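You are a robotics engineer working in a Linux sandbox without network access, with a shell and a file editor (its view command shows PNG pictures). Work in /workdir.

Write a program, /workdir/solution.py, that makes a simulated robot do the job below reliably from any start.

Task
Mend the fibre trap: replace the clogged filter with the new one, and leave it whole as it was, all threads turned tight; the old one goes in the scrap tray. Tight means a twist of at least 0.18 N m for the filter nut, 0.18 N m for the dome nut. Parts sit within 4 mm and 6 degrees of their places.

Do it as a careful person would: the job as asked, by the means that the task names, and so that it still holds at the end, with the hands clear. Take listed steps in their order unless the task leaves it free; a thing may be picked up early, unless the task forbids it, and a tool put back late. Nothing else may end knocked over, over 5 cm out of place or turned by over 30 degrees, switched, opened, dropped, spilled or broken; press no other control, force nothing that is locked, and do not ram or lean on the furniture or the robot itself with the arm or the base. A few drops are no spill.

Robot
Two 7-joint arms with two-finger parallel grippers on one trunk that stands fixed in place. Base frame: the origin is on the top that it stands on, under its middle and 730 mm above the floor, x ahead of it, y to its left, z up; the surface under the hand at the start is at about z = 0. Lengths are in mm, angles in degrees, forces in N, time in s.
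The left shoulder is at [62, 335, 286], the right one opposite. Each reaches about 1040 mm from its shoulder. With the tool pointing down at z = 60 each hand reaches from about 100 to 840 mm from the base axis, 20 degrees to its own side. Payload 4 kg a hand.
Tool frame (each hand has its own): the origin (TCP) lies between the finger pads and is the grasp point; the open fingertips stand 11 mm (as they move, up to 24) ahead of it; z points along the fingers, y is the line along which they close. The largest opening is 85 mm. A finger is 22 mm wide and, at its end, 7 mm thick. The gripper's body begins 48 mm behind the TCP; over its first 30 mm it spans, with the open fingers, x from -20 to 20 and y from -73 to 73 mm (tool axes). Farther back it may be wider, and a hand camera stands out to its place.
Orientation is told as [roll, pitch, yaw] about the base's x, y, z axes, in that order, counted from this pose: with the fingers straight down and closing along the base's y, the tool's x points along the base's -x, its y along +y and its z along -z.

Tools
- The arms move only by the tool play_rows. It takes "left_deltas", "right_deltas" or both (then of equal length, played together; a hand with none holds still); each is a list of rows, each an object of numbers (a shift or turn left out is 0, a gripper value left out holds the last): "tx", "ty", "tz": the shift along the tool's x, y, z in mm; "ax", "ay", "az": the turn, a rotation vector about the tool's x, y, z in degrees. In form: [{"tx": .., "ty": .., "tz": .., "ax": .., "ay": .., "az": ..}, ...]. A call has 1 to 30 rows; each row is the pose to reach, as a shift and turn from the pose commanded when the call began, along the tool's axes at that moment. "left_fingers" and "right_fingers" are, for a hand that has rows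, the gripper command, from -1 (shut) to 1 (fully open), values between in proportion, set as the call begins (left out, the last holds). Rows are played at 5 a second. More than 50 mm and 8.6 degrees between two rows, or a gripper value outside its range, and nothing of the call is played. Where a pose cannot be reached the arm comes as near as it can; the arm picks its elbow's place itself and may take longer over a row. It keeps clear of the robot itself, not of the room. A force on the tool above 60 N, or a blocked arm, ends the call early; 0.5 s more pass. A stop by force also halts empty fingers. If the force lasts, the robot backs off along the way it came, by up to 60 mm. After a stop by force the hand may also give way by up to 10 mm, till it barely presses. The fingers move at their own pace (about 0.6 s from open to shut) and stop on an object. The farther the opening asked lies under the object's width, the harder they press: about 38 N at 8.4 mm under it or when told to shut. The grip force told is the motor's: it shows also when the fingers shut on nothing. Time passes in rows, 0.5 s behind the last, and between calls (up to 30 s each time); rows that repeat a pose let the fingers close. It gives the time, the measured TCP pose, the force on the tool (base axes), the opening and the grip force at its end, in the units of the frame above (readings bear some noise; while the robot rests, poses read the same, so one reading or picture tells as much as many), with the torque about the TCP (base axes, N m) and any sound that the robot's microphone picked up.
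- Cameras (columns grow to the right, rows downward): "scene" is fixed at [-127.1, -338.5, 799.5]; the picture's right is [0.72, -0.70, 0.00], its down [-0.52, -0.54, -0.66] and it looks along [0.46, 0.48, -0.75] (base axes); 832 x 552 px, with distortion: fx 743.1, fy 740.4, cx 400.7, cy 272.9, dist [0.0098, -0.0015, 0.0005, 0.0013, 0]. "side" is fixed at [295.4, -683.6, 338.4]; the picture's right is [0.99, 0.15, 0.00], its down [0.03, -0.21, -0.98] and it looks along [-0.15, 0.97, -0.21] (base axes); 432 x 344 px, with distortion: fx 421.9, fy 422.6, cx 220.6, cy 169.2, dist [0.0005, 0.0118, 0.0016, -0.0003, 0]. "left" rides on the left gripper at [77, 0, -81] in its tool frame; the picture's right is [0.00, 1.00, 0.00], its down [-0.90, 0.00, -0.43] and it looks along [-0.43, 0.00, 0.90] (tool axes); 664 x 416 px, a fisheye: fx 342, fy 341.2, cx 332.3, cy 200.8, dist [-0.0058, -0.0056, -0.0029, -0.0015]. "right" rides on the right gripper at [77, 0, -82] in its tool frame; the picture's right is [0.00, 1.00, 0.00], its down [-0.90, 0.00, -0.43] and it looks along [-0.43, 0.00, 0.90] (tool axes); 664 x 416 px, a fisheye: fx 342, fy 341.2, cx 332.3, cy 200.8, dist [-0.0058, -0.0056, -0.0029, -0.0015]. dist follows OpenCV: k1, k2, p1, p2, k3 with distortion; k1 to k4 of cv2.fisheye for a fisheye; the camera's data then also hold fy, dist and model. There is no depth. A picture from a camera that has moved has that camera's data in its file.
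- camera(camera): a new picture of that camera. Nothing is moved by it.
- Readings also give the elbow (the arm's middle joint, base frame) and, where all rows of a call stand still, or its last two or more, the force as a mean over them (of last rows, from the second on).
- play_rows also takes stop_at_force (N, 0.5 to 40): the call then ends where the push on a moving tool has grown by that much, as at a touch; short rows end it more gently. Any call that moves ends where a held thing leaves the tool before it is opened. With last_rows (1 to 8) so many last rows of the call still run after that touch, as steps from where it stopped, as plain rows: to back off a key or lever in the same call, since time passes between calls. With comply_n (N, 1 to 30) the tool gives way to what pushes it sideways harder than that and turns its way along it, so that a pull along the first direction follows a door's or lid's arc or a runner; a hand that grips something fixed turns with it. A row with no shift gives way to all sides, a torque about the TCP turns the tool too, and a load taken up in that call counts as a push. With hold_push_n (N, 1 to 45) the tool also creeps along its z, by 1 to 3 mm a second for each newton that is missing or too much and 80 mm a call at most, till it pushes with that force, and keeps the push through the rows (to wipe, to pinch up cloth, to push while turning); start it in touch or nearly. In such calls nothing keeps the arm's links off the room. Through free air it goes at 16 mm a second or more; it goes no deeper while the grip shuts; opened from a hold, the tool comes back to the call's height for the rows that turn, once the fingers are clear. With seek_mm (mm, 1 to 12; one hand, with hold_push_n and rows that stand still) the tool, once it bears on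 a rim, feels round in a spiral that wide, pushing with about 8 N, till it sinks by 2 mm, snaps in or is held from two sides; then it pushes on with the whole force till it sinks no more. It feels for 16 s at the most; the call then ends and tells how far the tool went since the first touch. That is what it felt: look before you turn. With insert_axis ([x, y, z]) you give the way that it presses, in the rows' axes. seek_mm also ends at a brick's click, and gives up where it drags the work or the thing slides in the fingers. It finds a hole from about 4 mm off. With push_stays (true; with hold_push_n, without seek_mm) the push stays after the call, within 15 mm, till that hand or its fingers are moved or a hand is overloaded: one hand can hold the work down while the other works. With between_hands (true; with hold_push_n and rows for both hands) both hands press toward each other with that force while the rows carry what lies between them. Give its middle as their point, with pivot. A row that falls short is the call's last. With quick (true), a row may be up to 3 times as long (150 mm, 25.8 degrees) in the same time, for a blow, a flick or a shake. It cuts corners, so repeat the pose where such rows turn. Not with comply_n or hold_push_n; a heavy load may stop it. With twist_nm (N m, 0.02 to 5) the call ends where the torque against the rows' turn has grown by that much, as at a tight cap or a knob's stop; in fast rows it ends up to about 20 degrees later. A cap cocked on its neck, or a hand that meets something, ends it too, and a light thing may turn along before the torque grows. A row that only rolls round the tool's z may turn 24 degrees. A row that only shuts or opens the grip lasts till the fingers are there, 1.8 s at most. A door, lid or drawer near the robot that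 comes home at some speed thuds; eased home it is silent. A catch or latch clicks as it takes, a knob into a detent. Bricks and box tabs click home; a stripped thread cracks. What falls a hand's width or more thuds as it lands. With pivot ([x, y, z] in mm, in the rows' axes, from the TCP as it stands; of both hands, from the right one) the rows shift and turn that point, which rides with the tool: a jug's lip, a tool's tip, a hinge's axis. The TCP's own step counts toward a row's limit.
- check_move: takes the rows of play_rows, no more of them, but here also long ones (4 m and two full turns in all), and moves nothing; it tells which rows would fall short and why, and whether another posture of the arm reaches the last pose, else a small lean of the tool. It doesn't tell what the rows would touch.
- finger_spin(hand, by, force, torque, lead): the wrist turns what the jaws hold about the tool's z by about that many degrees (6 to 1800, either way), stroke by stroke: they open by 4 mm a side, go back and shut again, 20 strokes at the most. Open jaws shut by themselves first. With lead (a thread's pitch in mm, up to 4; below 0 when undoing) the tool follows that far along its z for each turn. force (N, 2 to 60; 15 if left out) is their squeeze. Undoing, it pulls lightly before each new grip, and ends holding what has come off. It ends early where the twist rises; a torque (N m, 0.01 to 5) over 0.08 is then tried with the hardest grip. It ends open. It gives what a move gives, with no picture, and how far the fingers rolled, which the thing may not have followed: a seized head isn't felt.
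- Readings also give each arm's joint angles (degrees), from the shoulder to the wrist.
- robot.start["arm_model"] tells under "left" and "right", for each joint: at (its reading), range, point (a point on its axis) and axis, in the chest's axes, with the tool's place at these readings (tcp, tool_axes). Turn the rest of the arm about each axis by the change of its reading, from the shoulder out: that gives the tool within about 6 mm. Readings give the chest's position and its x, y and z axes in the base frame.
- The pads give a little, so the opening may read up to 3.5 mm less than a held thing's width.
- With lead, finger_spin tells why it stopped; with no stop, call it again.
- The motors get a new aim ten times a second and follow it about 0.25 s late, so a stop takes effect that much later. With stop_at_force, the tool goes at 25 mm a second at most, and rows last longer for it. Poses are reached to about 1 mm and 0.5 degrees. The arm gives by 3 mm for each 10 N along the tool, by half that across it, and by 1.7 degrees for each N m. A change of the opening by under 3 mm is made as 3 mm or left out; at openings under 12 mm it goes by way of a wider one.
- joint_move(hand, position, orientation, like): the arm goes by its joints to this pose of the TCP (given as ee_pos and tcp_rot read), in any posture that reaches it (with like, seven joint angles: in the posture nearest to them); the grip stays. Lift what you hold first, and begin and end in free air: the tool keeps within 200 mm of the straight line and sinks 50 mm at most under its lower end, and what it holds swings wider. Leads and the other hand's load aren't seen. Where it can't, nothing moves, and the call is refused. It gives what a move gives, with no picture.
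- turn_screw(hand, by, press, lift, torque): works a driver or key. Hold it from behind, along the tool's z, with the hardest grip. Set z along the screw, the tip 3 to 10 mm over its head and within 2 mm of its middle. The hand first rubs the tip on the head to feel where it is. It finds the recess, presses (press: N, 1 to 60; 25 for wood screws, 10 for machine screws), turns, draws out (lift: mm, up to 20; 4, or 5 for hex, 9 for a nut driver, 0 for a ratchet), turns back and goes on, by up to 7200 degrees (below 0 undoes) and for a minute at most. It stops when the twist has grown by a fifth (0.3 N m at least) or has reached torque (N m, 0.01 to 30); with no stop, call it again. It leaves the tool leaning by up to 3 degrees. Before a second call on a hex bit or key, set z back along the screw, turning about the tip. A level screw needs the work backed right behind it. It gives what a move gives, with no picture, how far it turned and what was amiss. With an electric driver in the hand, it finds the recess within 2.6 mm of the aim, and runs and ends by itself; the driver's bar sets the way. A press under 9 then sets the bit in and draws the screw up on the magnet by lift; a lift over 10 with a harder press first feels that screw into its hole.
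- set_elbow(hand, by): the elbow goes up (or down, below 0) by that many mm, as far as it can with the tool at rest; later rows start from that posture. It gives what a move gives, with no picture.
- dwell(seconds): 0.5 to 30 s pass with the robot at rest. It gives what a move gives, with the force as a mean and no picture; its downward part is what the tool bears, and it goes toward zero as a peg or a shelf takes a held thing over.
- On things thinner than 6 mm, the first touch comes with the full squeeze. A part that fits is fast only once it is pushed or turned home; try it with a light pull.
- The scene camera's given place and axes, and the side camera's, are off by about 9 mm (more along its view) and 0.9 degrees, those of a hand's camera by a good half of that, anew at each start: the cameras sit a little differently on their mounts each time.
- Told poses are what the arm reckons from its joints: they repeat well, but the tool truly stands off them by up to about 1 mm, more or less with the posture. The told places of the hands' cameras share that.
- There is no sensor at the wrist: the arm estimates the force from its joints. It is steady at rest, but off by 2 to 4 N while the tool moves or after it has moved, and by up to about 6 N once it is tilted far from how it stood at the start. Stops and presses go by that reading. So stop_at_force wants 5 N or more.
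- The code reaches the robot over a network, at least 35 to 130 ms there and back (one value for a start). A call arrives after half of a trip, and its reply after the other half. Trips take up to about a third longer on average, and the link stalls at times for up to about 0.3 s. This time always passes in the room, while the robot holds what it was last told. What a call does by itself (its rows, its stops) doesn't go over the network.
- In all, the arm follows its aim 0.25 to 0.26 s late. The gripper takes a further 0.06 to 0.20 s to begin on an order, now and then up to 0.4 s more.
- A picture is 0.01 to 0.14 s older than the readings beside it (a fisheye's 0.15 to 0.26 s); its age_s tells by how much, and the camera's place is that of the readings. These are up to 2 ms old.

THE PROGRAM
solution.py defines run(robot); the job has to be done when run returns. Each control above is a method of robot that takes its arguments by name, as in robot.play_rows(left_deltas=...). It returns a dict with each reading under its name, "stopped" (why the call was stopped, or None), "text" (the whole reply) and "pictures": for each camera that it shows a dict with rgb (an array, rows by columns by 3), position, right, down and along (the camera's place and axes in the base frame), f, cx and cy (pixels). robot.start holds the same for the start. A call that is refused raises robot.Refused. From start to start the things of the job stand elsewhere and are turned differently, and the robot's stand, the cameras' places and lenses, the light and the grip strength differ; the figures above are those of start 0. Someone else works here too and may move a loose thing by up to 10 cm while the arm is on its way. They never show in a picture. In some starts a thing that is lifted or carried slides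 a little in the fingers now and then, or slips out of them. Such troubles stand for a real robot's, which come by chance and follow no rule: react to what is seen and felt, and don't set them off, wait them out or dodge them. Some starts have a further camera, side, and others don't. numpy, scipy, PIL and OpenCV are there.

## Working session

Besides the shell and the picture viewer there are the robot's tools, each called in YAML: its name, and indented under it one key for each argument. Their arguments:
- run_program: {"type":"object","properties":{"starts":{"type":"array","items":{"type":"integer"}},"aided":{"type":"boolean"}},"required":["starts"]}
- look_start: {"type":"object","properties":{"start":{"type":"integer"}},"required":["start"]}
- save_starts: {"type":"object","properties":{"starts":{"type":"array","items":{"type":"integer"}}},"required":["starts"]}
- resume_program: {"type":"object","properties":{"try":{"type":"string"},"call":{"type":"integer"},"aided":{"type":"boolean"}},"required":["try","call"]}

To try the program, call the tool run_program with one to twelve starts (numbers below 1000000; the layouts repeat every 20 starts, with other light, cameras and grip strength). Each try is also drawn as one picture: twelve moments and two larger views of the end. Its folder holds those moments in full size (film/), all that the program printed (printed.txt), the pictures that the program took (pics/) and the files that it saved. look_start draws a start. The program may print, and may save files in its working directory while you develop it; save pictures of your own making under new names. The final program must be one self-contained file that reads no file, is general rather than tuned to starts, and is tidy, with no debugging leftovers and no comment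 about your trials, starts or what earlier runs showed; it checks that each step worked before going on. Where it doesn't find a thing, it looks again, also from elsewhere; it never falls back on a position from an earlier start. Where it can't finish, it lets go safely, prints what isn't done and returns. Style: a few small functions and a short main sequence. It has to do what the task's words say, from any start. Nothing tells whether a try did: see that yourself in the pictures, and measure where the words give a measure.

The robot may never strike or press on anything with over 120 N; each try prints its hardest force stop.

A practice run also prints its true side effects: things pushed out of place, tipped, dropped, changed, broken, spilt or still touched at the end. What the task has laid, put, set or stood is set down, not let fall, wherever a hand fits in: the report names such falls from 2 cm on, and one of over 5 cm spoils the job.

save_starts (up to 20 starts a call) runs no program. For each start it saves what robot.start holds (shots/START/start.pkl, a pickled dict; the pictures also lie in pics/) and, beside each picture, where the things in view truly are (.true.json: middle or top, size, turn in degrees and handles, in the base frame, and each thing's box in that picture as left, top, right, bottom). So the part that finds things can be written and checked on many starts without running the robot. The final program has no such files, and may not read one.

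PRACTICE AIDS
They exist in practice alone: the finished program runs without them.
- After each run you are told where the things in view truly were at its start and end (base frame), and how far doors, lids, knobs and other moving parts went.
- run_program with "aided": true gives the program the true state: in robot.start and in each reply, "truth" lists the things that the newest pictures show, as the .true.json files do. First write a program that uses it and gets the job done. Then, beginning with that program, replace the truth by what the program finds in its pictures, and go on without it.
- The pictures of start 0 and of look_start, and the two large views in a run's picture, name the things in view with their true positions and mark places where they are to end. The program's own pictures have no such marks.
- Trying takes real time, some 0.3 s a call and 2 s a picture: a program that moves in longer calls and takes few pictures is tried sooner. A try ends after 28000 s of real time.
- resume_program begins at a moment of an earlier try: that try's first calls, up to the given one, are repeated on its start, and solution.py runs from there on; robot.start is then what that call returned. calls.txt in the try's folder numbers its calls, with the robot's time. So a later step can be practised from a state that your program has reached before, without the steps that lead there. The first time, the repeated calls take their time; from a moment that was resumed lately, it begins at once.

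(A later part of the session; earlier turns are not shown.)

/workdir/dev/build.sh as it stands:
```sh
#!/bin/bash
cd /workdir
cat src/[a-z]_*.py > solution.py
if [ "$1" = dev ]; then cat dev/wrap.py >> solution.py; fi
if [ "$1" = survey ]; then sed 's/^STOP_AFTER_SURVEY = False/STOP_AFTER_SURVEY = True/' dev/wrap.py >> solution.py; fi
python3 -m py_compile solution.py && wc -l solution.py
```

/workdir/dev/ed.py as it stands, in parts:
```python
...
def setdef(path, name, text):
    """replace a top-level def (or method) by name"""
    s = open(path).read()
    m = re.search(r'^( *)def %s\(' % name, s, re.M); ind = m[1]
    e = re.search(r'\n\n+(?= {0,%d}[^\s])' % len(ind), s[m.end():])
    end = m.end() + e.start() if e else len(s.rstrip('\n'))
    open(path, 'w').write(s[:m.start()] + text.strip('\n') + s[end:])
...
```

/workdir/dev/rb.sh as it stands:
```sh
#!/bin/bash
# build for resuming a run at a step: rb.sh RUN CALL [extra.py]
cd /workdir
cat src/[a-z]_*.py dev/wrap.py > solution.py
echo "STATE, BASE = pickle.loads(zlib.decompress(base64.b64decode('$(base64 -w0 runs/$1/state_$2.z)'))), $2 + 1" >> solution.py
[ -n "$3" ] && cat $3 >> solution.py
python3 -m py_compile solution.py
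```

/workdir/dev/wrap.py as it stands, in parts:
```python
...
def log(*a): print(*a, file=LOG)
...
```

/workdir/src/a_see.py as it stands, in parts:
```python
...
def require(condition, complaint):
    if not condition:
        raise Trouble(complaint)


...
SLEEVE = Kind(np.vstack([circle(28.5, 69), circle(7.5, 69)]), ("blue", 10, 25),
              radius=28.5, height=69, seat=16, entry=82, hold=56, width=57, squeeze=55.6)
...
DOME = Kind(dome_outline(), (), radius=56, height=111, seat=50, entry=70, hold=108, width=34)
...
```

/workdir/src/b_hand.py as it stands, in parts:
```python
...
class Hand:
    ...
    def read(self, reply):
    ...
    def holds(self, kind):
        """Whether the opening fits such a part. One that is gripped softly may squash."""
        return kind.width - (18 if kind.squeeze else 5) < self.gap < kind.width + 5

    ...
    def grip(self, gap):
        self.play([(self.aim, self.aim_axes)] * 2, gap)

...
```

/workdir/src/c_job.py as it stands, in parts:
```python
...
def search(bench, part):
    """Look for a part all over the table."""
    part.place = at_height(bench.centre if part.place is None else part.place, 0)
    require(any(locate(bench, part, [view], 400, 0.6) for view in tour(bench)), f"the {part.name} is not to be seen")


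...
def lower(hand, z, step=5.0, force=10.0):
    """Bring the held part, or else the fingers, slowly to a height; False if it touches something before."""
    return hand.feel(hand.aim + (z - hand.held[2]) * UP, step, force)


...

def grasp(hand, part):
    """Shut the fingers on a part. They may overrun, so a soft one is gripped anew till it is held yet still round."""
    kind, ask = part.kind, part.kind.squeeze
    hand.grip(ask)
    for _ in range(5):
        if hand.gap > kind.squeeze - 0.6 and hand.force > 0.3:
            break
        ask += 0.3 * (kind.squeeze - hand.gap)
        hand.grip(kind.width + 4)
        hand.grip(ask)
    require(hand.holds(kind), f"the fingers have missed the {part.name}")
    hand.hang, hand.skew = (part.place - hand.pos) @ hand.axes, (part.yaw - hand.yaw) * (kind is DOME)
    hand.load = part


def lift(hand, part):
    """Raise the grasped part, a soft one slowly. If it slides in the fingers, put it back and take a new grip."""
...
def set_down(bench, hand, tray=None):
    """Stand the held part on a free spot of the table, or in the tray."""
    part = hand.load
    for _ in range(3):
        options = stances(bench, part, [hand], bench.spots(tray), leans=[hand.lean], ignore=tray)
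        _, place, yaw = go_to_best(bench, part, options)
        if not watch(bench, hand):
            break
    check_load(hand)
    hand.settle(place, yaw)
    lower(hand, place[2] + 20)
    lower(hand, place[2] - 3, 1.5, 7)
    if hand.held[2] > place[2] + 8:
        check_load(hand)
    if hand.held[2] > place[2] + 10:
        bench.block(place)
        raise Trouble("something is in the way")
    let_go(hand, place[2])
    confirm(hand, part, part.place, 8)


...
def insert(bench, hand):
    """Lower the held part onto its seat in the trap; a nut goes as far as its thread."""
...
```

```bash
cd /workdir && sed -n '598,645p;816,850p' runs/048_start103/log.txt | sed 's/ j\[.*//' | cut -c1-200
```

```text
>> straddle left sleeve @528
#529 t1165.4 L 4x[0.5, -0.8, 0.0, 0.0] {'gap': 71.0} -> [287.0, -70.1, 215.3] [0.1, -0.1, 90.0] F[-1.2, 1.4, 0.1] Tz 0.04 gap 70.7/0.1
#530 t1170.0 L 20x[0.0, 0.0, 98.3, 0.0] {'stop_at_force': 10.0} -> [287.9, -69.8, 115.9] [0.1, -0.2, 90.1] F[-2.6, 0.6, -0.3] Tz 0.06 gap 70.7/0.1
#532 camera left
   see SLEEVE confirm r 8 [287.86 -70.39  16.  ] yaw 0.0 q 0.76 d [ 0.64 -0.74 -0.  ] 
#533 t1174.8 L 15x[0.0, 0.0, 44.5, 0.0] {'stop_at_force': 10.0} -> [287.0, -69.7, 71.7] [0.1, -0.2, 90.0] F[-2.0, 1.3, 1.0] Tz 0.0 gap 70.7/0.0
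#534 t1175.5 L 1x[0.5, -0.5, 0.0, -0.0]  -> [287.9, -70.8, 72.1] [0.1, -0.1, 90.0] F[-2.3, 1.3, -0.1] Tz -0.07 gap 70.7/0.1
#535 t1176.7 L 2x[0.0, 0.0, 0.0, 0.0] {'gap': 55.6} -> [287.9, -70.7, 72.0] [0.1, -0.1, 90.0] F[-2.3, 1.2, -0.2] Tz -0.08 gap 57.0/2.8
>> lift left sleeve @535
#536 t1181.3 L 20x[0.0, 0.0, -19.7, 0.0] {'stop_at_force': 15} -> [287.8, -70.4, 91.9] [0.1, -0.1, 90.0] F[-0.3, 2.7, -0.3] Tz 0.01 gap 57.0/3.2
#537 t1185.9 L 20x[0.0, 0.0, -19.7, 0.0] {'stop_at_force': 15} -> [288.4, -69.8, 111.6] [0.1, -0.1, 90.0] F[-1.3, 2.0, 0.5] Tz 0.07 gap 57.0/3.6
#538 t1190.5 L 20x[0.0, 0.0, -19.7, 0.0] {'stop_at_force': 15} -> [288.0, -70.1, 131.0] [0.1, -0.1, 90.0] F[-0.8, 0.8, -0.6] Tz -0.02 gap 57.0/3.2
#539 t1194.4 L 17x[0.0, 0.0, -16.8, 0.0] {'stop_at_force': 15} -> [288.2, -70.5, 147.7] [0.1, -0.1, 90.0] F[-1.2, 2.3, -0.2] Tz 0.07 gap 57.0/2.9
#541 camera left
   load sleeve hang [-0.8  -0.2  56.09] skew 0.00 share 0.61 gap 57.0 
>> set_down . left @541
#543 t1196.9 L 2x[0.0, 0.0, -67.3, 0.0]  -> [288.1, -69.8, 216.0] [0.0, 0.0, 90.0] F[-1.4, 2.4, -0.5] Tz 0.0 gap 57.0/3.3
#544 t1199.5 L 10x[0.0, 0.0, 0.0, -74.9]  -> [287.8, -70.0, 214.8] [0.0, 0.1, 165.1] F[-0.4, 1.8, -0.9] Tz 0.06 gap 57.0/3.2
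#545 t1201.5 L 6x[-43.6, 177.5, 1.0, 0.0]  -> [200.0, -230.4, 214.3] [-0.1, 0.2, 164.9] F[0.5, 1.6, 0.3] Tz -0.08 gap 57.0/3.0
#546 t1202.2 L 1x[-0.1, -0.4, -0.7, 0.0]  -> [200.0, -230.5, 215.2] [0.1, 0.2, 164.9] F[-0.5, 1.8, -0.5] Tz -0.09 gap 57.0/3.3
<< go_to_best . sleeve [[left [ 200. -230.    0.] 165 0]] = [left [ 200. -230.    0.] 165] cpu 0.0
#548 camera left
   see NEW_FILTER watch r 8 [ 129.71 -200.23   -0.  ] yaw -0.0 q -0.00 d [ 1.08 -8.02 -0.  ] 
   see NEW_FILTER locate r 115 [ 128.57 -288.17   -0.  ] yaw 0.0 q 0.25 d [ -0.06 -95.96   0.  ] 
   see NEW_FILTER locate r 115 [ 241.29 -170.67   -0.  ] yaw 0.0 q 0.17 d [112.66  21.53   0.  ] 
<< locate . new filter [.] 115 0.65 = False cpu 0.0
   see DOME_NUT watch r 8 [ 250.16 -249.24    0.  ] yaw -0.0 q 0.90 d [ 0.11 -0.43  0.  ] 
   see LID watch r 8 [ 120.56 -120.33    0.  ] yaw -0.0 q 0.30 d [0.99 0.02 0.  ] 
   see LID locate r 115 [ 120.56 -120.33    0.  ] yaw -0.0 q 0.30 d [0.99 0.02 0.  ] 
   see LID locate r 115 [ 49.03 -32.71   0.  ] yaw -0.0 q 0.21 d [-70.55  87.64   0.  ] 
<< locate . lid [.] 115 0.65 = False cpu 0.1
<< watch . left = False cpu 0.1
#550 camera left
   load sleeve hang [-1.37  0.17 56.16] skew 0.00 share 0.62 gap 57.0 
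#551 t1205.6 L 1x[0.7, -0.4, 0.0, -0.1]  -> [200.7, -229.8, 215.0] [0.0, 0.1, 164.9] F[-1.1, 1.5, -0.1] Tz 0.03 gap 57.0/2.9
#552 t1206.4 L 1x[0.4, 0.1, 0.0, -0.1]  -> [200.6, -229.9, 215.1] [0.1, 0.1, 164.9] F[-1.3, 1.5, 0.0] Tz 0.03 gap 57.0/3.4
#553 t1207.2 L 1x[0.4, -0.0, 0.0, -0.1]  -> [201.3, -230.6, 215.0] [0.1, 0.2, 164.9] F[-1.2, 1.5, 0.5] Tz 0.04 gap 57.0/3.9
#554 t1208.0 L 1x[-0.1, -0.3, 0.0, -0.1]  -> [201.3, -228.9, 214.7] [0.0, 0.1, 164.9] F[-1.0, 1.9, 0.8] Tz 0.05 gap 57.0/3.0
#555 t1208.8 L 1x[0.2, 0.7, 0.0, -0.1]  -> [201.4, -230.7, 214.9] [0.1, 0.2, 165.4] F[-0.5, 1.9, -0.1] Tz 0.03 gap 57.0/3.4
#556 t1209.5 L 1x[-0.2, -0.4, 0.0, 0.2]  -> [201.3, -230.5, 214.6] [0.0, 0.1, 164.9] F[-0.5, 2.4, -0.3] Tz 0.03 gap 57.0/3.0
#557 t1214.2 L 20x[0.0, 0.0, 98.9, 0.0] {'stop_at_force': 10.0} -> [201.1, -230.1, 115.8] [0.0, 0.1, 164.9] F[-1.5, 2.0, 0.7] Tz -0.04 gap 57.0/3.0
#558 t1216.4 L 8x[0.2, -0.0, 39.2, 0.0] {'stop_at_force': 10.0} -> [201.5, -230.2, 76.3] [0.0, 0.1, 164.9] F[-1.7, 1.6, 0.4] Tz 0.07 gap 57.0/3.0
#559 t1220.2 L 16x[0.0, 0.0, 23.1, 0.0] {'stop_at_force': 7} -> [201.8, -230.2, 55.5] [0.1, 0.1, 164.9] F[-0.1, 2.5, 3.4] Tz -0.03 gap 57.0/3.6
#560 t1221.8 L 2x[0.0, 0.0, 0.0, 0.0] {'gap': 71.0} -> [201.7, -230.1, 53.4] [0.1, 0.1, 164.9] F[0.1, 1.5, 0.1] Tz 0.08 gap 70.7/0.1
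#561 t1223.6 L 6x[0.0, 0.0, -51.6, 0.0]  -> [201.4, -230.0, 105.3] [0.1, 0.2, 164.9] F[-2.1, 1.7, -1.4] Tz 0.01 gap 70.7/0.0
#563 camera left
   see SLEEVE confirm r 8 [ 201.45 -229.87   -0.  ] yaw 0.0 q 0.85 d [ 0.95  0.26 -0.  ] 
== STEP scrap clogged filter @563
>> straddle left sleeve @676
#677 t1381.5 L 4x[0.9, -1.3, 0.0, 0.0] {'gap': 71.0} -> [201.6, -229.8, 215.7] [0.4, 0.0, 179.8] F[-1.2, 1.8, -0.7] Tz -0.17 gap 70.7/0.1
#678 t1386.1 L 20x[0.0, 0.0, 99.7, 0.0] {'stop_at_force': 10.0} -> [201.1, -229.4, 115.3] [0.4, 0.0, 179.8] F[-2.7, 1.5, -0.2] Tz 0.06 gap 70.7/0.1
#679 t1387.3 L 3x[1.3, -0.8, 15.0, 0.0] {'stop_at_force': 10.0} -> [202.8, -228.8, 100.1] [0.4, 0.0, 179.8] F[-0.8, 2.2, -0.8] Tz 0.06 gap 70.7/0.3
#681 camera left
   see SLEEVE confirm r 8 [ 201.46 -229.85   -0.  ] yaw 0.0 q 0.88 d [ 0.06 -0.15 -0.  ] 
#682 t1389.2 L 1x[-0.9, 0.5, 0.0, -0.1]  -> [201.7, -229.7, 100.3] [0.4, 0.0, 179.8] F[-0.4, 1.8, 0.0] Tz 0.03 gap 70.7/0.0
#683 t1392.8 L 15x[0.0, 0.0, 44.3, 0.0] {'stop_at_force': 10.0} -> [200.9, -229.6, 56.3] [0.4, 0.0, 179.8] F[-1.3, 2.0, 0.1] Tz 0.06 gap 70.7/0.0
#684 t1393.6 L 1x[0.3, 0.1, 0.0, -0.1]  -> [200.9, -229.5, 56.2] [0.4, 0.0, 179.8] F[-1.4, 2.0, 0.2] Tz 0.08 gap 70.7/0.1
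#685 t1394.4 L 1x[0.3, 0.1, 0.0, -0.1]  -> [202.5, -229.7, 56.2] [0.4, 0.0, 179.8] F[-1.4, 1.7, 0.3] Tz 0.07 gap 70.7/0.0
#686 t1395.2 L 1x[-0.6, -0.0, 0.0, -0.1]  -> [201.6, -230.4, 56.1] [0.4, 0.0, -179.7] F[-1.7, 1.8, -1.2] Tz 0.04 gap 70.7/0.0
#687 t1396.0 L 1x[-0.1, -0.4, 0.0, 0.2]  -> [201.1, -229.3, 56.5] [0.4, 0.0, -179.7] F[-2.0, 2.0, -0.8] Tz -0.06 gap 70.7/0.0
#688 t1396.7 L 1x[0.2, 0.2, 0.0, 0.2]  -> [201.4, -229.2, 56.7] [0.4, 0.0, 179.8] F[-1.3, 2.1, -1.3] Tz -0.05 gap 70.7/0.1
#689 t1397.6 L 1x[0.0, 0.3, 0.0, -0.1]  -> [201.3, -229.3, 56.8] [0.4, 0.0, 179.8] F[-1.3, 2.1, -1.3] Tz -0.06 gap 70.7/0.1
#690 t1398.4 L 1x[0.1, 0.2, 0.0, -0.1]  -> [202.1, -230.2, 56.4] [0.4, 0.0, 179.8] F[-0.4, 2.0, -2.2] Tz -0.01 gap 70.7/0.0
#691 t1399.2 L 1x[-0.4, -0.3, 0.0, -0.1]  -> [202.0, -230.2, 56.5] [0.4, 0.0, -179.7] F[-0.1, 1.9, -1.8] Tz 0.02 gap 70.7/0.0
#692 t1400.3 L 2x[0.0, 0.0, 0.0, 0.0] {'gap': 55.6} -> [201.3, -229.4, 56.6] [0.4, 0.0, -179.7] F[-0.4, 1.7, -1.9] Tz 0.01 gap 55.7/0.0
#693 t1401.5 L 2x[0.0, 0.0, 0.0, 0.0] {'gap': 61.0} -> [201.4, -229.4, 56.6] [0.4, 0.0, -179.7] F[-0.5, 2.0, -1.9] Tz 0.02 gap 60.8/0.1
#694 t1402.7 L 2x[0.0, 0.0, 0.0, 0.0] {'gap': 55.6} -> [201.3, -229.4, 56.5] [0.4, 0.0, -179.7] F[-0.3, 1.9, -1.8] Tz 0.01 gap 55.7/0.1
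#695 t1403.9 L 2x[0.0, 0.0, 0.0, 0.0] {'gap': 61.0} -> [201.3, -229.4, 56.5] [0.4, 0.0, -179.7] F[-0.2, 1.8, -1.8] Tz 0.01 gap 60.8/0.1
#696 t1405.1 L 2x[0.0, 0.0, 0.0, 0.0] {'gap': 55.5} -> [201.3, -229.4, 56.4] [0.4, 0.0, -179.7] F[-0.6, 1.8, -2.0] Tz 0.01 gap 55.7/0.0
#697 t1406.2 L 2x[0.0, 0.0, 0.0, 0.0] {'gap': 61.0} -> [201.3, -229.4, 56.4] [0.4, 0.0, -179.7] F[-0.3, 2.0, -1.7] Tz 0.01 gap 60.8/0.1
#698 t1407.4 L 2x[0.0, 0.0, 0.0, 0.0] {'gap': 55.5} -> [201.3, -229.4, 56.3] [0.4, 0.0, -179.7] F[-0.6, 1.9, -1.9] Tz 0.01 gap 55.7/0.0
#699 t1408.6 L 2x[0.0, 0.0, 0.0, 0.0] {'gap': 61.0} -> [201.5, -229.9, 56.5] [0.4, 0.0, -179.7] F[-0.8, 2.5, -1.4] Tz 0.05 gap 60.8/0.1
#700 t1409.8 L 2x[0.0, 0.0, 0.0, 0.0] {'gap': 55.5} -> [201.3, -229.9, 56.4] [0.4, 0.0, -179.7] F[-0.7, 2.4, -1.3] Tz 0.07 gap 55.7/0.0
#701 t1411.0 L 2x[0.0, 0.0, 0.0, 0.0] {'gap': 61.0} -> [201.3, -229.8, 56.3] [0.4, 0.0, -179.7] F[-0.9, 2.5, -1.4] Tz 0.07 gap 60.8/0.1
#702 t1412.1 L 2x[0.0, 0.0, 0.0, 0.0] {'gap': 55.5} -> [201.3, -229.8, 56.3] [0.4, 0.0, -179.7] F[-1.0, 2.5, -1.3] Tz 0.07 gap 55.7/0.1
>> lift left sleeve @702
#703 t1416.7 L 20x[0.0, 0.0, -19.2, 0.0] {'stop_at_force': 15} -> [201.7, -229.4, 75.9] [0.4, 0.0, -179.7] F[-1.4, 0.9, -0.8] Tz -0.03 gap 55.7/0.1
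#704 t1418.5 L 6x[0.0, 0.0, -5.8, 0.0] {'stop_at_force': 15} -> [201.6, -229.6, 81.0] [0.4, 0.0, -179.7] F[-0.3, 1.7, -1.9] Tz 0.04 gap 55.7/0.0
#706 camera left
   load sleeve hang [ 0.07 -0.43 80.39] skew 0.00 share 0.71 gap 55.7 
#707 t1421.0 L 3x[0.0, 0.0, 3.4, 0.0] {'stop_at_force': 7} -> [201.6, -229.9, 78.1] [0.4, 0.0, -179.7] F[-0.9, 2.0, -0.4] Tz 0.02 gap 55.7/0.1
#708 t1422.2 L 2x[0.0, 0.0, 0.0, 0.0] {'gap': 71.0} -> [201.6, -229.9, 78.0] [0.4, 0.0, -179.7] F[-0.9, 1.8, -0.6] Tz 0.01 gap 70.7/0.0
#709 t1423.4 L 3x[0.0, 0.0, -27.0, 0.0]  -> [200.9, -229.4, 105.0] [0.4, 0.0, -179.7] F[-2.0, 1.3, -1.8] Tz 0.0 gap 70.7/0.1
```

```bash
cd /workdir && for r in runs/048_start1*; do echo == $r; awk '/STEP (remove|refit) sleeve/{f=1;print;next} /== STEP/{f=0} f' $r/log.txt | grep -E "STEP|'gap': 5[3-7]|load sleeve" | sed 's/ j\[.*//; s/2x.*{/{/; s/->.*gap/gap/' | cut -c1-100 | head -14; done
```

```text
== runs/048_start100
== STEP remove sleeve @511
#525 t1215.2 R {'gap': 55.6} gap 57.1/3.9
   load sleeve hang [-0.54  1.22 55.4 ] skew 0.00 share 0.64 gap 57.1 
   load sleeve hang [ 0.27  0.27 55.72] skew 0.00 share 0.65 gap 57.1 
== STEP refit sleeve @646
#667 t1438.3 R {'gap': 55.6} gap 56.0/0.6
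   load sleeve hang [-0.76  0.11 57.4 ] skew 0.00 share 0.64 gap 56.0 
   load sleeve hang [-1.46  0.96 57.95] skew 0.00 share 0.63 gap 56.0 
   load sleeve hang [-1.54  1.13 57.69] skew 0.00 share 0.66 gap 56.0 
== runs/048_start101
== STEP remove sleeve @524
#543 t1204.4 R {'gap': 55.6} gap 56.8/0.5
   load sleeve hang [-0.13  0.53 55.73] skew 0.00 share 0.61 gap 56.8 
   load sleeve hang [ 0.68  1.31 55.47] skew 0.00 share 0.64 gap 56.8 
== STEP refit sleeve @685
#721 t1460.0 R {'gap': 55.6} gap 56.0/1.1
   load sleeve hang [-0.3   0.75 55.73] skew 0.00 share 0.57 gap 56.0 
   load sleeve hang [-1.56  0.19 62.32] skew 0.00 share 0.66 gap 56.0 
   load sleeve hang [-1.18  0.36 63.06] skew 0.00 share 0.67 gap 56.0 
== runs/048_start102
== STEP remove sleeve @512
#530 t1176.6 L {'gap': 55.6} gap 57.2/5.1
   load sleeve hang [-0.91  0.12 56.22] skew 0.00 share 0.60 gap 57.2 
   load sleeve hang [-0.86  0.07 56.24] skew 0.00 share 0.61 gap 57.2 
== STEP refit sleeve @644
#661 t1374.0 L {'gap': 55.6} gap 56.0/0.9
   load sleeve hang [-0.6   0.09 56.28] skew 0.00 share 0.63 gap 56.0 
   load sleeve hang [-0.09  0.32 56.51] skew 0.00 share 0.64 gap 56.0 
   load sleeve hang [-0.17  0.32 56.66] skew 0.00 share 0.62 gap 56.0 
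== runs/048_start103
== STEP remove sleeve @524
#535 t1176.7 L {'gap': 55.6} gap 57.0/2.8
   load sleeve hang [-0.8  -0.2  56.09] skew 0.00 share 0.61 gap 57.0 
   load sleeve hang [-1.37  0.17 56.16] skew 0.00 share 0.62 gap 57.0 
== STEP refit sleeve @667
#692 t1400.3 L {'gap': 55.6} gap 55.7/0.0
#694 t1402.7 L {'gap': 55.6} gap 55.7/0.1
#696 t1405.1 L {'gap': 55.5} gap 55.7/0.0
#698 t1407.4 L {'gap': 55.5} gap 55.7/0.0
#700 t1409.8 L {'gap': 55.5} gap 55.7/0.0
#702 t1412.1 L {'gap': 55.5} gap 55.7/0.1
   load sleeve hang [ 0.07 -0.43 80.39] skew 0.00 share 0.71 gap 55.7 
#728 t1441.7 L {'gap': 55.6} gap 55.7/0.1
#730 t1444.0 L {'gap': 55.6} gap 55.7/0.0
== runs/048_start104
== STEP remove sleeve @530
#542 t1172.9 R {'gap': 55.6} gap 56.8/4.6
   load sleeve hang [-0.15 -0.25 55.72] skew 0.00 share 0.67 gap 56.8 
   load sleeve hang [-1.63 -1.11 56.01] skew 0.00 share 0.66 gap 56.8 
== STEP refit sleeve @662
#685 t1383.8 R {'gap': 55.6} gap 56.0/1.8
   load sleeve hang [-1.18 -1.08 58.34] skew 0.00 share 0.68 gap 56.0 
   load sleeve hang [ 0.   -0.44 60.69] skew 0.00 share 0.70 gap 56.0 
   load sleeve hang [ 0.25 -0.2  60.42] skew 0.00 share 0.71 gap 56.0 
== runs/048_start105
== STEP remove sleeve @503
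#522 t1178.7 R {'gap': 55.6} gap 56.8/4.3
   load sleeve hang [-0.75 -0.07 55.89] skew 0.00 share 0.66 gap 56.8 
   load sleeve hang [-0.91  0.45 56.37] skew 0.00 share 0.58 gap 56.8 
== STEP refit sleeve @656
#677 t1408.3 R {'gap': 55.6} gap 56.0/0.6
   load sleeve hang [-0.52  0.43 59.83] skew 0.00 share 0.57 gap 56.0 
#705 t1443.6 R {'gap': 55.6} gap 56.4/1.4
   load sleeve hang [-0.19  0.83 63.8 ] skew 0.00 share 0.64 gap 56.4 
#719 t1467.2 R {'gap': 55.6} gap 56.4/1.4
   load sleeve hang [ 0.05  0.75 55.62] skew 0.00 share 0.66 gap 56.4 
   load sleeve hang [-0.06  0.5  55.54] skew 0.00 share 0.64 gap 56.4 
   load sleeve hang [-0.11  0.25 55.56] skew 0.00 share 0.63 gap 56.4 
== runs/048_start106
== STEP remove sleeve @507
#527 t1182.4 L {'gap': 55.6} gap 57.2/3.6
   load sleeve hang [-0.87  0.67 56.24] skew 0.00 share 0.64 gap 57.2 
   load sleeve hang [-0.99 -0.03 56.37] skew 0.00 share 0.59 gap 56.9 
   load sleeve hang [-1.57  0.03 63.67] skew 0.00 share 0.68 gap 56.0 
== STEP refit sleeve @745
#763 t1525.5 L {'gap': 55.6} gap 56.0/0.7
   load sleeve hang [-2.19  0.47 63.53] skew 0.00 share 0.60 gap 56.3 
#784 t1553.5 L {'gap': 55.6} gap 56.9/1.6
   load sleeve hang [-1.05 -0.42 56.56] skew 0.00 share 0.63 gap 56.3 
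   load sleeve hang [-1.26  0.4  57.91] skew 0.00 share 0.62 gap 56.3 
   load sleeve hang [-1.07  0.4  57.57] skew 0.00 share 0.63 gap 56.3 
== runs/048_start107
== STEP remove sleeve @496
#511 t1148.3 L {'gap': 55.6} gap 56.7/2.7
   load sleeve hang [-0.17 -0.1  55.47] skew 0.00 share 0.69 gap 56.7 
   load sleeve hang [-0.55 -0.13 55.56] skew 0.00 share 0.61 gap 56.7 
== STEP refit sleeve @637
#665 t1365.2 L {'gap': 55.6} gap 55.5/1.1
   load sleeve hang [-0.53  0.17 56.66] skew 0.00 share 0.61 gap 56.1 
   load sleeve hang [-1.53 -0.51 59.91] skew 0.00 share 0.61 gap 56.1 
   load sleeve hang [-0.48 -0.56 59.75] skew 0.00 share 0.65 gap 56.1 
== runs/048_start108
== STEP remove sleeve @528
#552 t1187.9 L {'gap': 55.6} gap 57.1/4.0
   load sleeve hang [-0.56 -0.09 55.15] skew 0.00 share 0.60 gap 57.1 
   load sleeve hang [-1.21 -0.09 55.13] skew 0.00 share 0.59 gap 57.1 
== STEP refit sleeve @744
#766 t1489.2 L {'gap': 55.6} gap 55.9/0.6
   load sleeve hang [-0.61 -0.2  56.26] skew 0.00 share 0.65 gap 55.9 
   load sleeve hang [-0.86  0.26 56.28] skew 0.00 share 0.66 gap 55.9 
   load sleeve hang [-0.31  0.24 56.11] skew 0.00 share 0.65 gap 56.4 
== runs/048_start109
== STEP remove sleeve @515
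#530 t1150.4 L {'gap': 55.6} gap 56.7/4.4
   load sleeve hang [-0.83 -0.56 54.74] skew 0.00 share 0.70 gap 56.7 
   load sleeve hang [-0.09  0.07 55.19] skew 0.00 share 0.69 gap 56.7 
== STEP refit sleeve @669
#686 t1387.7 L {'gap': 55.6} gap 56.4/0.9
   load sleeve hang [-1.1   0.12 56.47] skew 0.00 share 0.70 gap 56.4 
   load sleeve hang [-0.85  0.45 57.12] skew 0.00 share 0.68 gap 56.4 
   load sleeve hang [-1.36  0.26 57.1 ] skew 0.00 share 0.70 gap 56.4 
== runs/048_start113
== STEP remove sleeve @496
#512 t1150.6 L {'gap': 55.6} gap 57.3/3.4
   load sleeve hang [-0.52 -0.33 55.57] skew 0.00 share 0.63 gap 56.7 
   load sleeve hang [-0.46 -0.44 55.26] skew 0.00 share 0.65 gap 56.7 
   load sleeve hang [-0.97 -0.02 66.07] skew 0.00 share 0.67 gap 56.1 
== STEP refit sleeve @708
#736 t1451.2 L {'gap': 55.6} gap 56.1/0.9
   load sleeve hang [-0.19 -0.22 57.01] skew 0.00 share 0.69 gap 56.4 
   load sleeve hang [-0.49  0.26 56.44] skew 0.00 share 0.67 gap 56.1 
   load sleeve hang [-0.3  -0.   56.77] skew 0.00 share 0.62 gap 56.4 
== runs/048_start114
== STEP remove sleeve @506
#530 t1188.6 L {'gap': 55.6} gap 56.7/6.0
   load sleeve hang [-0.86  0.02 57.31] skew 0.00 share 0.70 gap 56.7 
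   load sleeve hang [-1.14 -0.06 57.48] skew 0.00 share 0.69 gap 56.7 
== STEP refit sleeve @702
#723 t1471.9 L {'gap': 55.6} gap 55.9/0.8
   load sleeve hang [-1.59  0.42 58.55] skew 0.00 share 0.64 gap 55.9 
   load sleeve hang [-1.35 -0.11 59.32] skew 0.00 share 0.67 gap 56.4 
   load sleeve hang [-1.31  0.3  58.99] skew 0.00 share 0.67 gap 55.9 
```

```bash
cd /workdir && for r in 106 113; do echo == $r; awk '/STEP remove sleeve/{f=1;print;next} /== STEP/{f=0} f' runs/048_start$r/log.txt | grep -B6 -A16 "left the tool" | sed 's/ j\[.*//' | cut -c1-210 | head -40; done
```

```text
== 106
   load sleeve hang [-0.99 -0.03 56.37] skew 0.00 share 0.59 gap 56.9 
#543 t1211.8 L 1x[0.5, 0.1, 0.0, -0.1]  -> [180.7, -229.4, 215.7] [0.0, 0.1, -165.1] F[0.8, 0.8, -1.6] Tz -0.1 gap 56.9/2.8
#544 t1212.6 L 1x[0.0, 0.3, 0.0, -0.1]  -> [180.7, -230.1, 216.0] [0.0, 0.1, -165.0] F[-0.5, 2.8, -1.0] Tz -0.09 gap 56.9/2.9
#545 t1217.2 L 20x[0.0, 0.0, 99.7, 0.0] {'stop_at_force': 10.0} -> [180.7, -230.3, 115.6] [0.0, 0.1, -165.0] F[-0.1, -1.3, 0.2] Tz -0.03 gap 56.9/3.3
#546 t1219.4 L 8x[-0.1, -0.2, 40.2, 0.0] {'stop_at_force': 10.0} -> [180.8, -229.7, 76.0] [0.0, 0.1, -165.0] F[1.2, 0.5, 2.0] Tz -0.25 gap 56.9/2.8
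#547 t1223.6 L 16x[0.0, 0.0, 22.6, 0.0] {'stop_at_force': 7} -> [180.6, -230.4, 54.7] [0.2, 0.1, -165.1] F[-0.2, 0.2, 2.6] Tz -0.12 gap 47.5/4.9
      | stopped in row 16 (left hand): the held thing left the tool; the commanded pose is now the measured one
!! set_down it slipped out of the fingers @547
!! remove it slipped out of the fingers @547
>> recover . @547
#548 t1228.3 L 20x[0.1, 0.3, -79.2, -0.0] {'stop_at_force': 15} -> [180.8, -230.6, 134.1] [0.1, 0.1, -165.1] F[-0.7, 0.3, 0.5] Tz -0.43 gap 56.0/0.8
#549 t1231.3 L 12x[-0.1, -0.2, -47.3, -0.0] {'stop_at_force': 15} -> [180.8, -230.3, 181.4] [0.1, 0.1, -165.1] F[-0.2, -1.0, 0.6] Tz -0.22 gap 56.0/1.0
#551 camera left
>> set_down . left @551
#553 t1234.3 L 1x[0.0, 0.0, -33.6, 0.0]  -> [180.8, -230.5, 213.9] [0.1, 0.1, -165.1] F[0.0, 0.0, 1.1] Tz -0.15 gap 56.0/1.4
#554 t1235.1 L 1x[-0.6, -0.7, -1.1, -0.1]  -> [180.1, -229.6, 214.9] [0.1, 0.1, -165.1] F[0.1, 2.0, 0.6] Tz -0.18 gap 56.0/0.8
<< go_to_best . sleeve [[left [ 180. -230.    0.] 195 0]] = [left [ 180. -230.    0.] 195] cpu 0.0
#556 camera left
   see NEW_FILTER watch r 8 [  61.18 -156.61   -0.  ] yaw -0.0 q 0.59 d [-0.03 -1.41  0.  ] 
   see DOME_NUT watch r 8 [ 280.72 -249.99    0.  ] yaw -0.0 q 0.82 d [0.13 0.05 0.  ] 
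   see FILTER_NUT watch r 8 [ 218.63 -270.18    0.  ] yaw -0.0 q 0.89 d [-0.14  0.62  0.  ] 
<< watch . left = False cpu 0.0
#558 camera left
== 113
#533 t1181.6 L 1x[-0.4, -0.2, 0.0, -0.0]  -> [99.7, -119.9, 214.8] [0.0, 0.1, 90.1] F[1.3, 1.2, 0.0] Tz 0.03 gap 56.7/4.1
#534 t1182.4 L 1x[0.3, 0.1, 0.0, 0.1]  -> [99.3, -120.7, 214.9] [0.0, 0.0, 89.5] F[1.6, 1.2, -0.1] Tz -0.01 gap 56.7/3.9
#535 t1183.2 L 1x[-0.1, -0.2, 0.0, -0.3]  -> [99.4, -120.6, 215.1] [0.0, 0.1, 90.1] F[0.7, 0.5, 0.0] Tz 0.03 gap 56.7/3.9
#536 t1187.7 L 20x[0.0, 0.0, 99.9, 0.0] {'stop_at_force': 10.0} -> [99.4, -120.4, 114.7] [0.0, 0.0, 90.1] F[1.0, 1.2, 0.4] Tz 0.1 gap 56.7/4.0
#537 t1189.9 L 8x[0.1, 0.2, 39.5, 0.0] {'stop_at_force': 10.0} -> [99.8, -120.4, 76.0] [0.0, 0.0, 90.1] F[2.4, 1.0, 1.3] Tz -0.14 gap 56.7/3.7
#538 t1194.3 L 16x[0.0, 0.0, 23.7, 0.0] {'stop_at_force': 7} -> [99.1, -120.9, 52.5] [-0.1, 0.1, 90.1] F[0.7, 0.4, 1.1] Tz -0.05 gap 48.0/5.5
      | stopped in row 16 (left hand): the held thing left the tool; the commanded pose is now the measured one
!! set_down it slipped out of the fingers @538
!! remove it slipped out of the fingers @538
>> recover . @538
#539 t1198.9 L 20x[0.1, -0.1, -79.9, 0.0] {'stop_at_force': 15} -> [99.3, -120.5, 132.9] [-0.1, 0.2, 90.1] F[0.7, 0.3, -1.0] Tz 0.11 gap 56.1/1.1
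#540 t1201.8 L 12x[0.4, 0.2, -47.4, -0.0] {'stop_at_force': 15} -> [99.4, -120.6, 180.1] [-0.1, 0.1, 90.1] F[2.2, 0.9, -0.6] Tz -0.26 gap 56.1/0.8
#542 camera left
>> set_down . left @542
#544 t1204.3 L 1x[0.0, 0.0, -34.9, 0.0]  -> [98.9, -121.1, 215.3] [-0.1, 0.2, 90.1] F[-0.3, 1.3, 0.1] Tz 0.0 gap 56.1/1.3
#545 t1205.1 L 1x[-1.1, -1.1, 0.3, 0.1]  -> [99.6, -120.1, 213.8] [-0.1, 0.1, 90.1] F[-0.1, 0.8, -0.2] Tz 0.02 gap 56.1/1.2
<< go_to_best . sleeve [[left [ 100. -120.    0.] 90 0]] = [left [ 100. -120.    0.] 90] cpu 0.0
#547 camera left
   see NEW_FILTER watch r 8 [91.86 51.47 -0.  ] yaw 0.0 q -0.00 d [  0.   -11.14  -0.  ] 
   see NEW_FILTER locate r 115 [174.41 102.02  -0.  ] yaw 0.0 q 0.29 d [82.56 39.41  0.  ] 
   see NEW_FILTER locate r 115 [17.87 95.36 -0.  ] yaw -0.0 q 0.24 d [-73.99  32.75   0.  ] 
<< locate . new filter [.] 115 0.65 = False cpu 0.0
   see DOME_NUT watch r 8 [111.77 161.1    0.  ] yaw -0.0 q 0.00 d [2.59 1.04 0.  ] 
```

```bash
cd /workdir && cat dev/pic.py | head -30; cat dev/mont.py | head -40; cat dev/ed.py
```

```text
"""pic(run, call) -> picture file of that camera call"""
import re, os, glob
def pic(run, call):
    cams = [int(m[1]) for m in (re.match(r'#(\d+) camera', l) for l in open(f'runs/{run}/log.txt')) if m]
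    files = sorted((f for f in glob.glob(f'runs/{run}/pics/*.png') if not os.path.basename(f).startswith('000_')), key=lambda f: int(os.path.basename(f).split('_')[0]))
    k = max(i for i, c in enumerate(cams) if c <= call)
    return files[k]
if __name__ == '__main__':
    import sys
    print(*[pic(a.split(':')[0], int(a.split(':')[1])) for a in sys.argv[1:]])
import sys
from PIL import Image, ImageDraw
def mont(files,out,cols=2,scale=1.0,rot=0,crop=None):
    ims=[]
    for f in files:
        im=Image.open(f).convert('RGB')
        if crop: im=im.crop(crop)
        if rot: im=im.rotate(rot,expand=True)
        im=im.resize((int(im.width*scale),int(im.height*scale)),Image.LANCZOS)
        ImageDraw.Draw(im).text((4,4),'/'.join(f.split('/')[-3:]).replace('/pics',''),fill=(255,255,0))
        ims.append(im)
    W=max(i.width for i in ims);H=max(i.height for i in ims)
    o=Image.new('RGB',(W*cols,H*((len(ims)+cols-1)//cols)))
    for i,im in enumerate(ims): o.paste(im,((i%cols)*W,(i//cols)*H))
    o.save(out)
if __name__=='__main__':
    import argparse
    a=argparse.ArgumentParser(); a.add_argument('files',nargs='+'); a.add_argument('-o',default='dev/m.png'); a.add_argument('-c',type=int,default=2); a.add_argument('-s',type=float,default=1); a.add_argument('-r',type=int,default=0); a.add_argument('-k',type=int,nargs=4)
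    x=a.parse_args(); mont(x.files,x.o,x.c,x.s,x.r,x.k)
import re
def setdef(path, name, text):
    """replace a top-level def (or method) by name"""
    s = open(path).read()
    m = re.search(r'^( *)def %s\(' % name, s, re.M); ind = m[1]
    e = re.search(r'\n\n+(?= {0,%d}[^\s])' % len(ind), s[m.end():])
    end = m.end() + e.start() if e else len(s.rstrip('\n'))
    open(path, 'w').write(s[:m.start()] + text.strip('\n') + s[end:])
def sub(path, a, b):
    s = open(path).read(); assert s.count(a) == 1, (s.count(a), a)
    open(path, 'w').write(s.replace(a, b))
A, B, C = '/workdir/src/a_see.py', '/workdir/src/b_hand.py', '/workdir/src/c_job.py'
```

```bash
cd /workdir && cp -r src dev/src_v3 && python3 - <<'EOF'
import sys
sys.path.insert(0,'dev'); from ed import *
setdef(C,'grasp','''
def grasp(hand, part):
    """Shut the fingers on a part. A soft one is gripped anew, wider or narrower, till it is held yet still round."""
    kind, ask = part.kind, part.kind.squeeze
    hand.grip(ask)
    for _ in range(6):
        held = hand.force > 0.35
        if held and hand.gap > min(ask, kind.squeeze) - 0.6:
            break
        ask += 0.3 * (kind.squeeze - hand.gap) if held else -0.5
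        hand.grip(kind.width + 4)
        hand.grip(ask)
    require(hand.holds(kind), f"the fingers have missed the {part.name}")
    hand.hang, hand.skew = (part.place - hand.pos) @ hand.axes, (part.yaw - hand.yaw) * (kind is DOME)
    hand.load = part
''')
sub(C,"""    lower(hand, place[2] - 3, 1.5, 7)
    if hand.held[2] > place[2] + 8:""","""    lower(hand, place[2] - (0 if part.kind is SLEEVE else 3), 1.5, 7)
    if hand.held[2] > place[2] + 8:""")
EOF
dev/rb.sh 048_start103 667
```

```text
(no output)
```

resume_program:
  try: "048_start103"
  call: 667

```text
start 103: the program ran to its end; ended at 2525 s after 560 calls; force stops 0; side effects: none; picture: runs/049_start103/film.png
truly, at the start (base frame, mm): new filter middle [129.0, -193.0, 34.0], turned -176.0 degrees; foam sleeve middle [287.0, -70.0, 51.0], turned -90.0 degrees; filter lid middle [287.0, -70.0, 92.0], turned -90.0 degrees; trap dome middle [287.0, -70.0, 106.0], turned -90.0 degrees; filter nut middle [287.0, -70.0, 105.0], turned -90.0 degrees; dome nut middle [287.0, 18.0, 63.0], turned -90.0 degrees; dome nut middle [287.0, -158.0, 63.0], turned -90.0 degrees; scrap tray top [274.0, 129.0, 4.0], turned -102.0 degrees; fibre trap leaflet middle [489.0, -67.0, 133.0], turned -97.0 degrees; clamp bar middle [297.0, -427.0, 21.0], turned 0.0 degrees; clamp bar middle [297.0, -475.0, 21.0], turned 0.0 degrees; strip holder middle [297.0, -493.0, 9.0], turned -90.0 degrees; heating strip middle [297.0, -520.0, 19.0], turned 0.0 degrees; scrap tray middle [274.0, 129.0, 15.0], turned -102.0 degrees
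truly, at the end (base frame, mm): new filter middle [287.0, -70.0, 48.0], turned 113.0 degrees; foam sleeve middle [286.0, -70.0, 51.0], turned -105.0 degrees; filter lid middle [287.0, -70.0, 91.0], turned -105.0 degrees; trap dome middle [287.0, -70.0, 106.0], turned -90.0 degrees; filter nut middle [287.0, -70.0, 105.0], turned -120.0 degrees; dome nut middle [287.0, 18.0, 63.0], turned -30.0 degrees; dome nut middle [287.0, -158.0, 63.0], turned -26.0 degrees; clogged filter middle [278.0, 136.0, 38.0], turned -119.0 degrees; scrap tray top [274.0, 129.0, 4.0], turned -102.0 degrees
The trap is mended.
calls 559 t 2525.2 cpu 30
```

```bash
cd /workdir && awk '/STEP refit sleeve/{f=1;print;next} /== STEP/{f=0} f' runs/049_start103/log.txt | grep -E "STEP|'gap': 5[0-7]|load sleeve|!!" | sed 's/ j\[.*//; s/2x.*{/{/; s/->.*gap/gap/' | cut -c1-120; grep -n "def grasp" -A15 src/c_job.py
```

```text
== STEP refit sleeve @668
#19 t1395.3 L {'gap': 55.6} gap 55.7/0.1
#21 t1397.6 L {'gap': 55.1} gap 55.7/0.0
#23 t1400.0 L {'gap': 54.6} gap 55.0/1.1
   load sleeve hang [ 0.38 -0.35 55.06] skew 0.00 share 0.55 gap 55.0 
   load sleeve hang [-0.34  0.38 55.48] skew 0.00 share 0.64 gap 55.0 
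   load sleeve hang [-0.27  0.04 55.47] skew 0.00 share 0.60 gap 55.0 
323:def grasp(hand, part):
324-    """Shut the fingers on a part. A soft one is gripped anew, wider or narrower, till it is held yet still round."""
325-    kind, ask = part.kind, part.kind.squeeze
326-    hand.grip(ask)
327-    for _ in range(6):
328-        held = hand.force > 0.35
329-        if held and hand.gap > min(ask, kind.squeeze) - 0.6:
330-            break
331-        ask += 0.3 * (kind.squeeze - hand.gap) if held else -0.5
332-        hand.grip(kind.width + 4)
333-        hand.grip(ask)
334-    require(hand.holds(kind), f"the fingers have missed the {part.name}")
335-    hand.hang, hand.skew = (part.place - hand.pos) @ hand.axes, (part.yaw - hand.yaw) * (kind is DOME)
336-    hand.load = part
337-
338-
```

View /workdir/runs/049_start103/film.png

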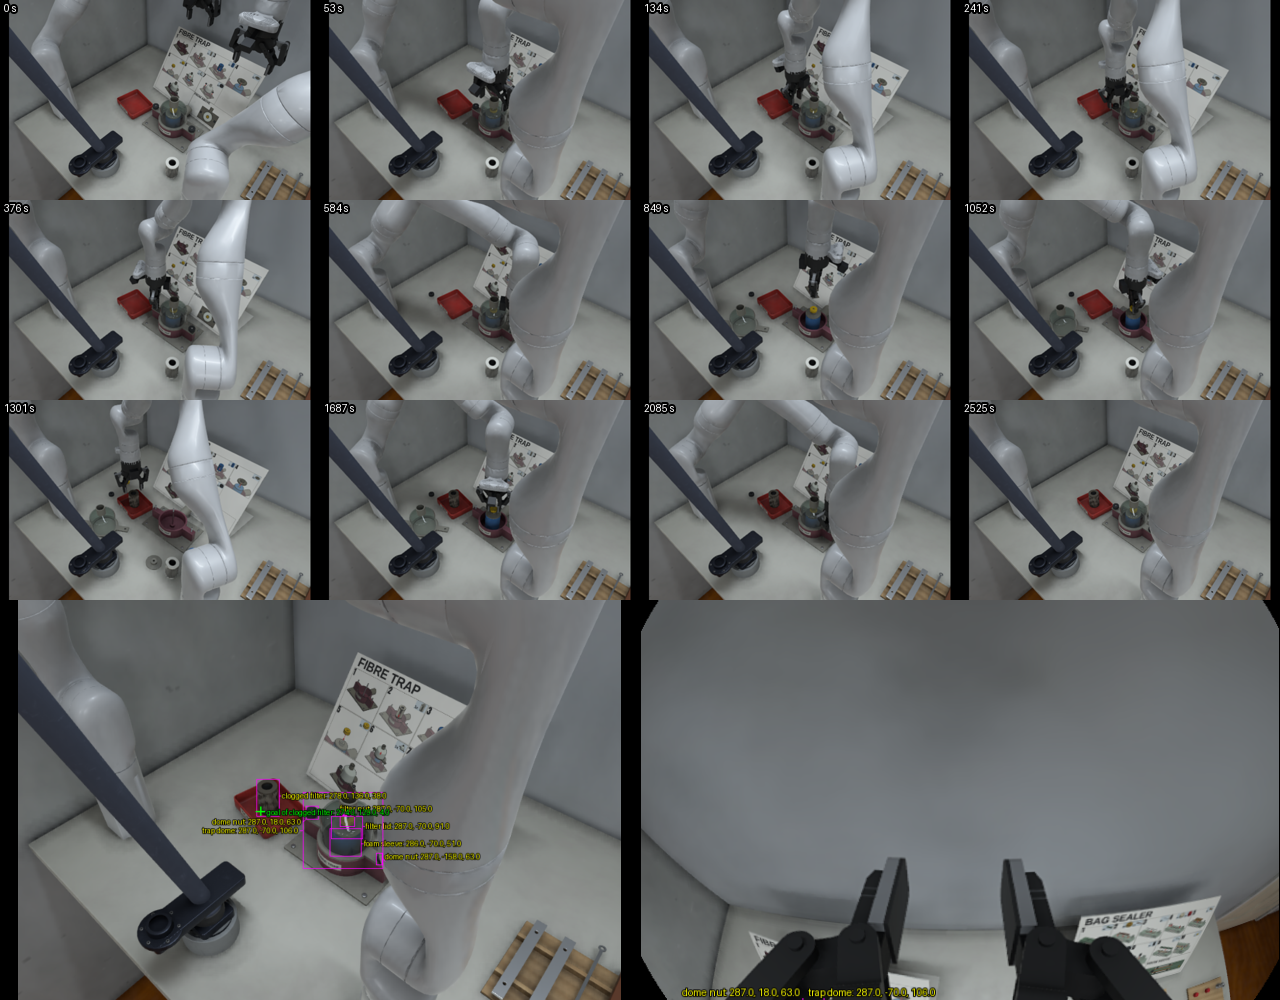

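```bash
cd /workdir && grep -h "      | " runs/048_start*/log.txt runs/049*/log.txt | sed 's/[0-9.-]\+/N/g' | cut -c1-140 | sort | uniq -c | sort -rn | head -20
python3 - <<'EOF'
import re,glob
for f in sorted(glob.glob('runs/048_start*/log.txt'))+['runs/049_start103/log.txt']:
    L=open(f).read().split('\n'); out=[]
    for i,l in enumerate(L):
        if l.startswith('<< draw_tight') and '= True' in l:
            idle=float(l.split(' = ')[0].split()[-1])
            tz=[float(m[1]) for m in (re.search(r' Tz (\S+)',x) for x in L[i-5:i]) if m]
            out.append(' '.join('%.2f'%(t-idle) for t in tz[-4:]))
    print(f.split('/')[1], ' | '.join(out))
EOF
```

```text
   1085       | head pan, tilt: [N, N]
     65       | stopped in row N (left hand): the force on the tool changed by as much as was asked; the commanded pose now lies on the row's line, 
     47       | stopped in row N (right hand): the force on the tool changed by as much as was asked; the commanded pose now lies on the row's line,
      9       | the right tool went since the first touch: [N, N, N]
      8       | the left tool went since the first touch: [N, N, N]
      7       | stopped in row N (left hand): it sank and bears again, or is held from two sides; the commanded pose is now the measured one
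      6       | stopped in row N (right hand): it sank and bears again, or is held from two sides; the commanded pose is now the measured one
      2       | stopped in row N (left hand): the held thing left the tool; the commanded pose is now the measured one
048_start100 0.39 0.45 | 0.41 0.27 | 0.51 0.50
048_start101 0.05 -0.04 0.42 0.50 | 0.09 0.00 0.44 0.28 | 0.05 0.09 0.46 0.28 | -0.06 0.02 0.47 0.39
048_start102 -0.02 -0.21 0.31 0.43 | 0.15 -0.07 0.45 0.32 | 0.00 0.16 0.35 0.33
048_start103 
048_start104 -0.10 -0.17 0.44 0.56 | 0.04 0.24 0.40 0.30 | -0.04 -0.04 0.35 0.44
048_start105 0.07 0.18 0.40 0.52 | 0.02 -0.15 0.27 0.38 | 0.06 -0.01 0.37 0.42
048_start106 -0.16 0.24 0.23 0.47 | 0.05 -0.11 0.38 0.43 | 0.01 0.33 0.47 0.58
048_start107 0.14 0.00 0.42 0.42 | 0.15 0.40 0.32 0.34 | -0.09 -0.25 0.33 0.38
048_start108 -0.04 -0.08 0.56 0.59 | -0.04 -0.03 0.47 0.52 | 0.07 -0.04 0.26 0.60
048_start109 -0.15 0.08 0.34 0.48 | -0.01 -0.05 0.42 0.70 | -0.07 -0.15 0.43 0.40
048_start113 0.07 0.27 0.42 0.25 | 0.14 0.07 0.17 0.47 | -0.02 -0.13 0.36 0.42
048_start114 0.02 -0.05 0.32 0.60 | 0.24 -0.17 0.38 0.59 | 0.02 0.15 0.43 0.37
049_start103 0.04 0.18 0.31 0.41 | -0.06 0.19 0.34 0.39 | -0.02 -0.06 0.55 0.33
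```

```bash
cd /workdir && dev/build.sh dev
```

```text
1190 solution.py
```

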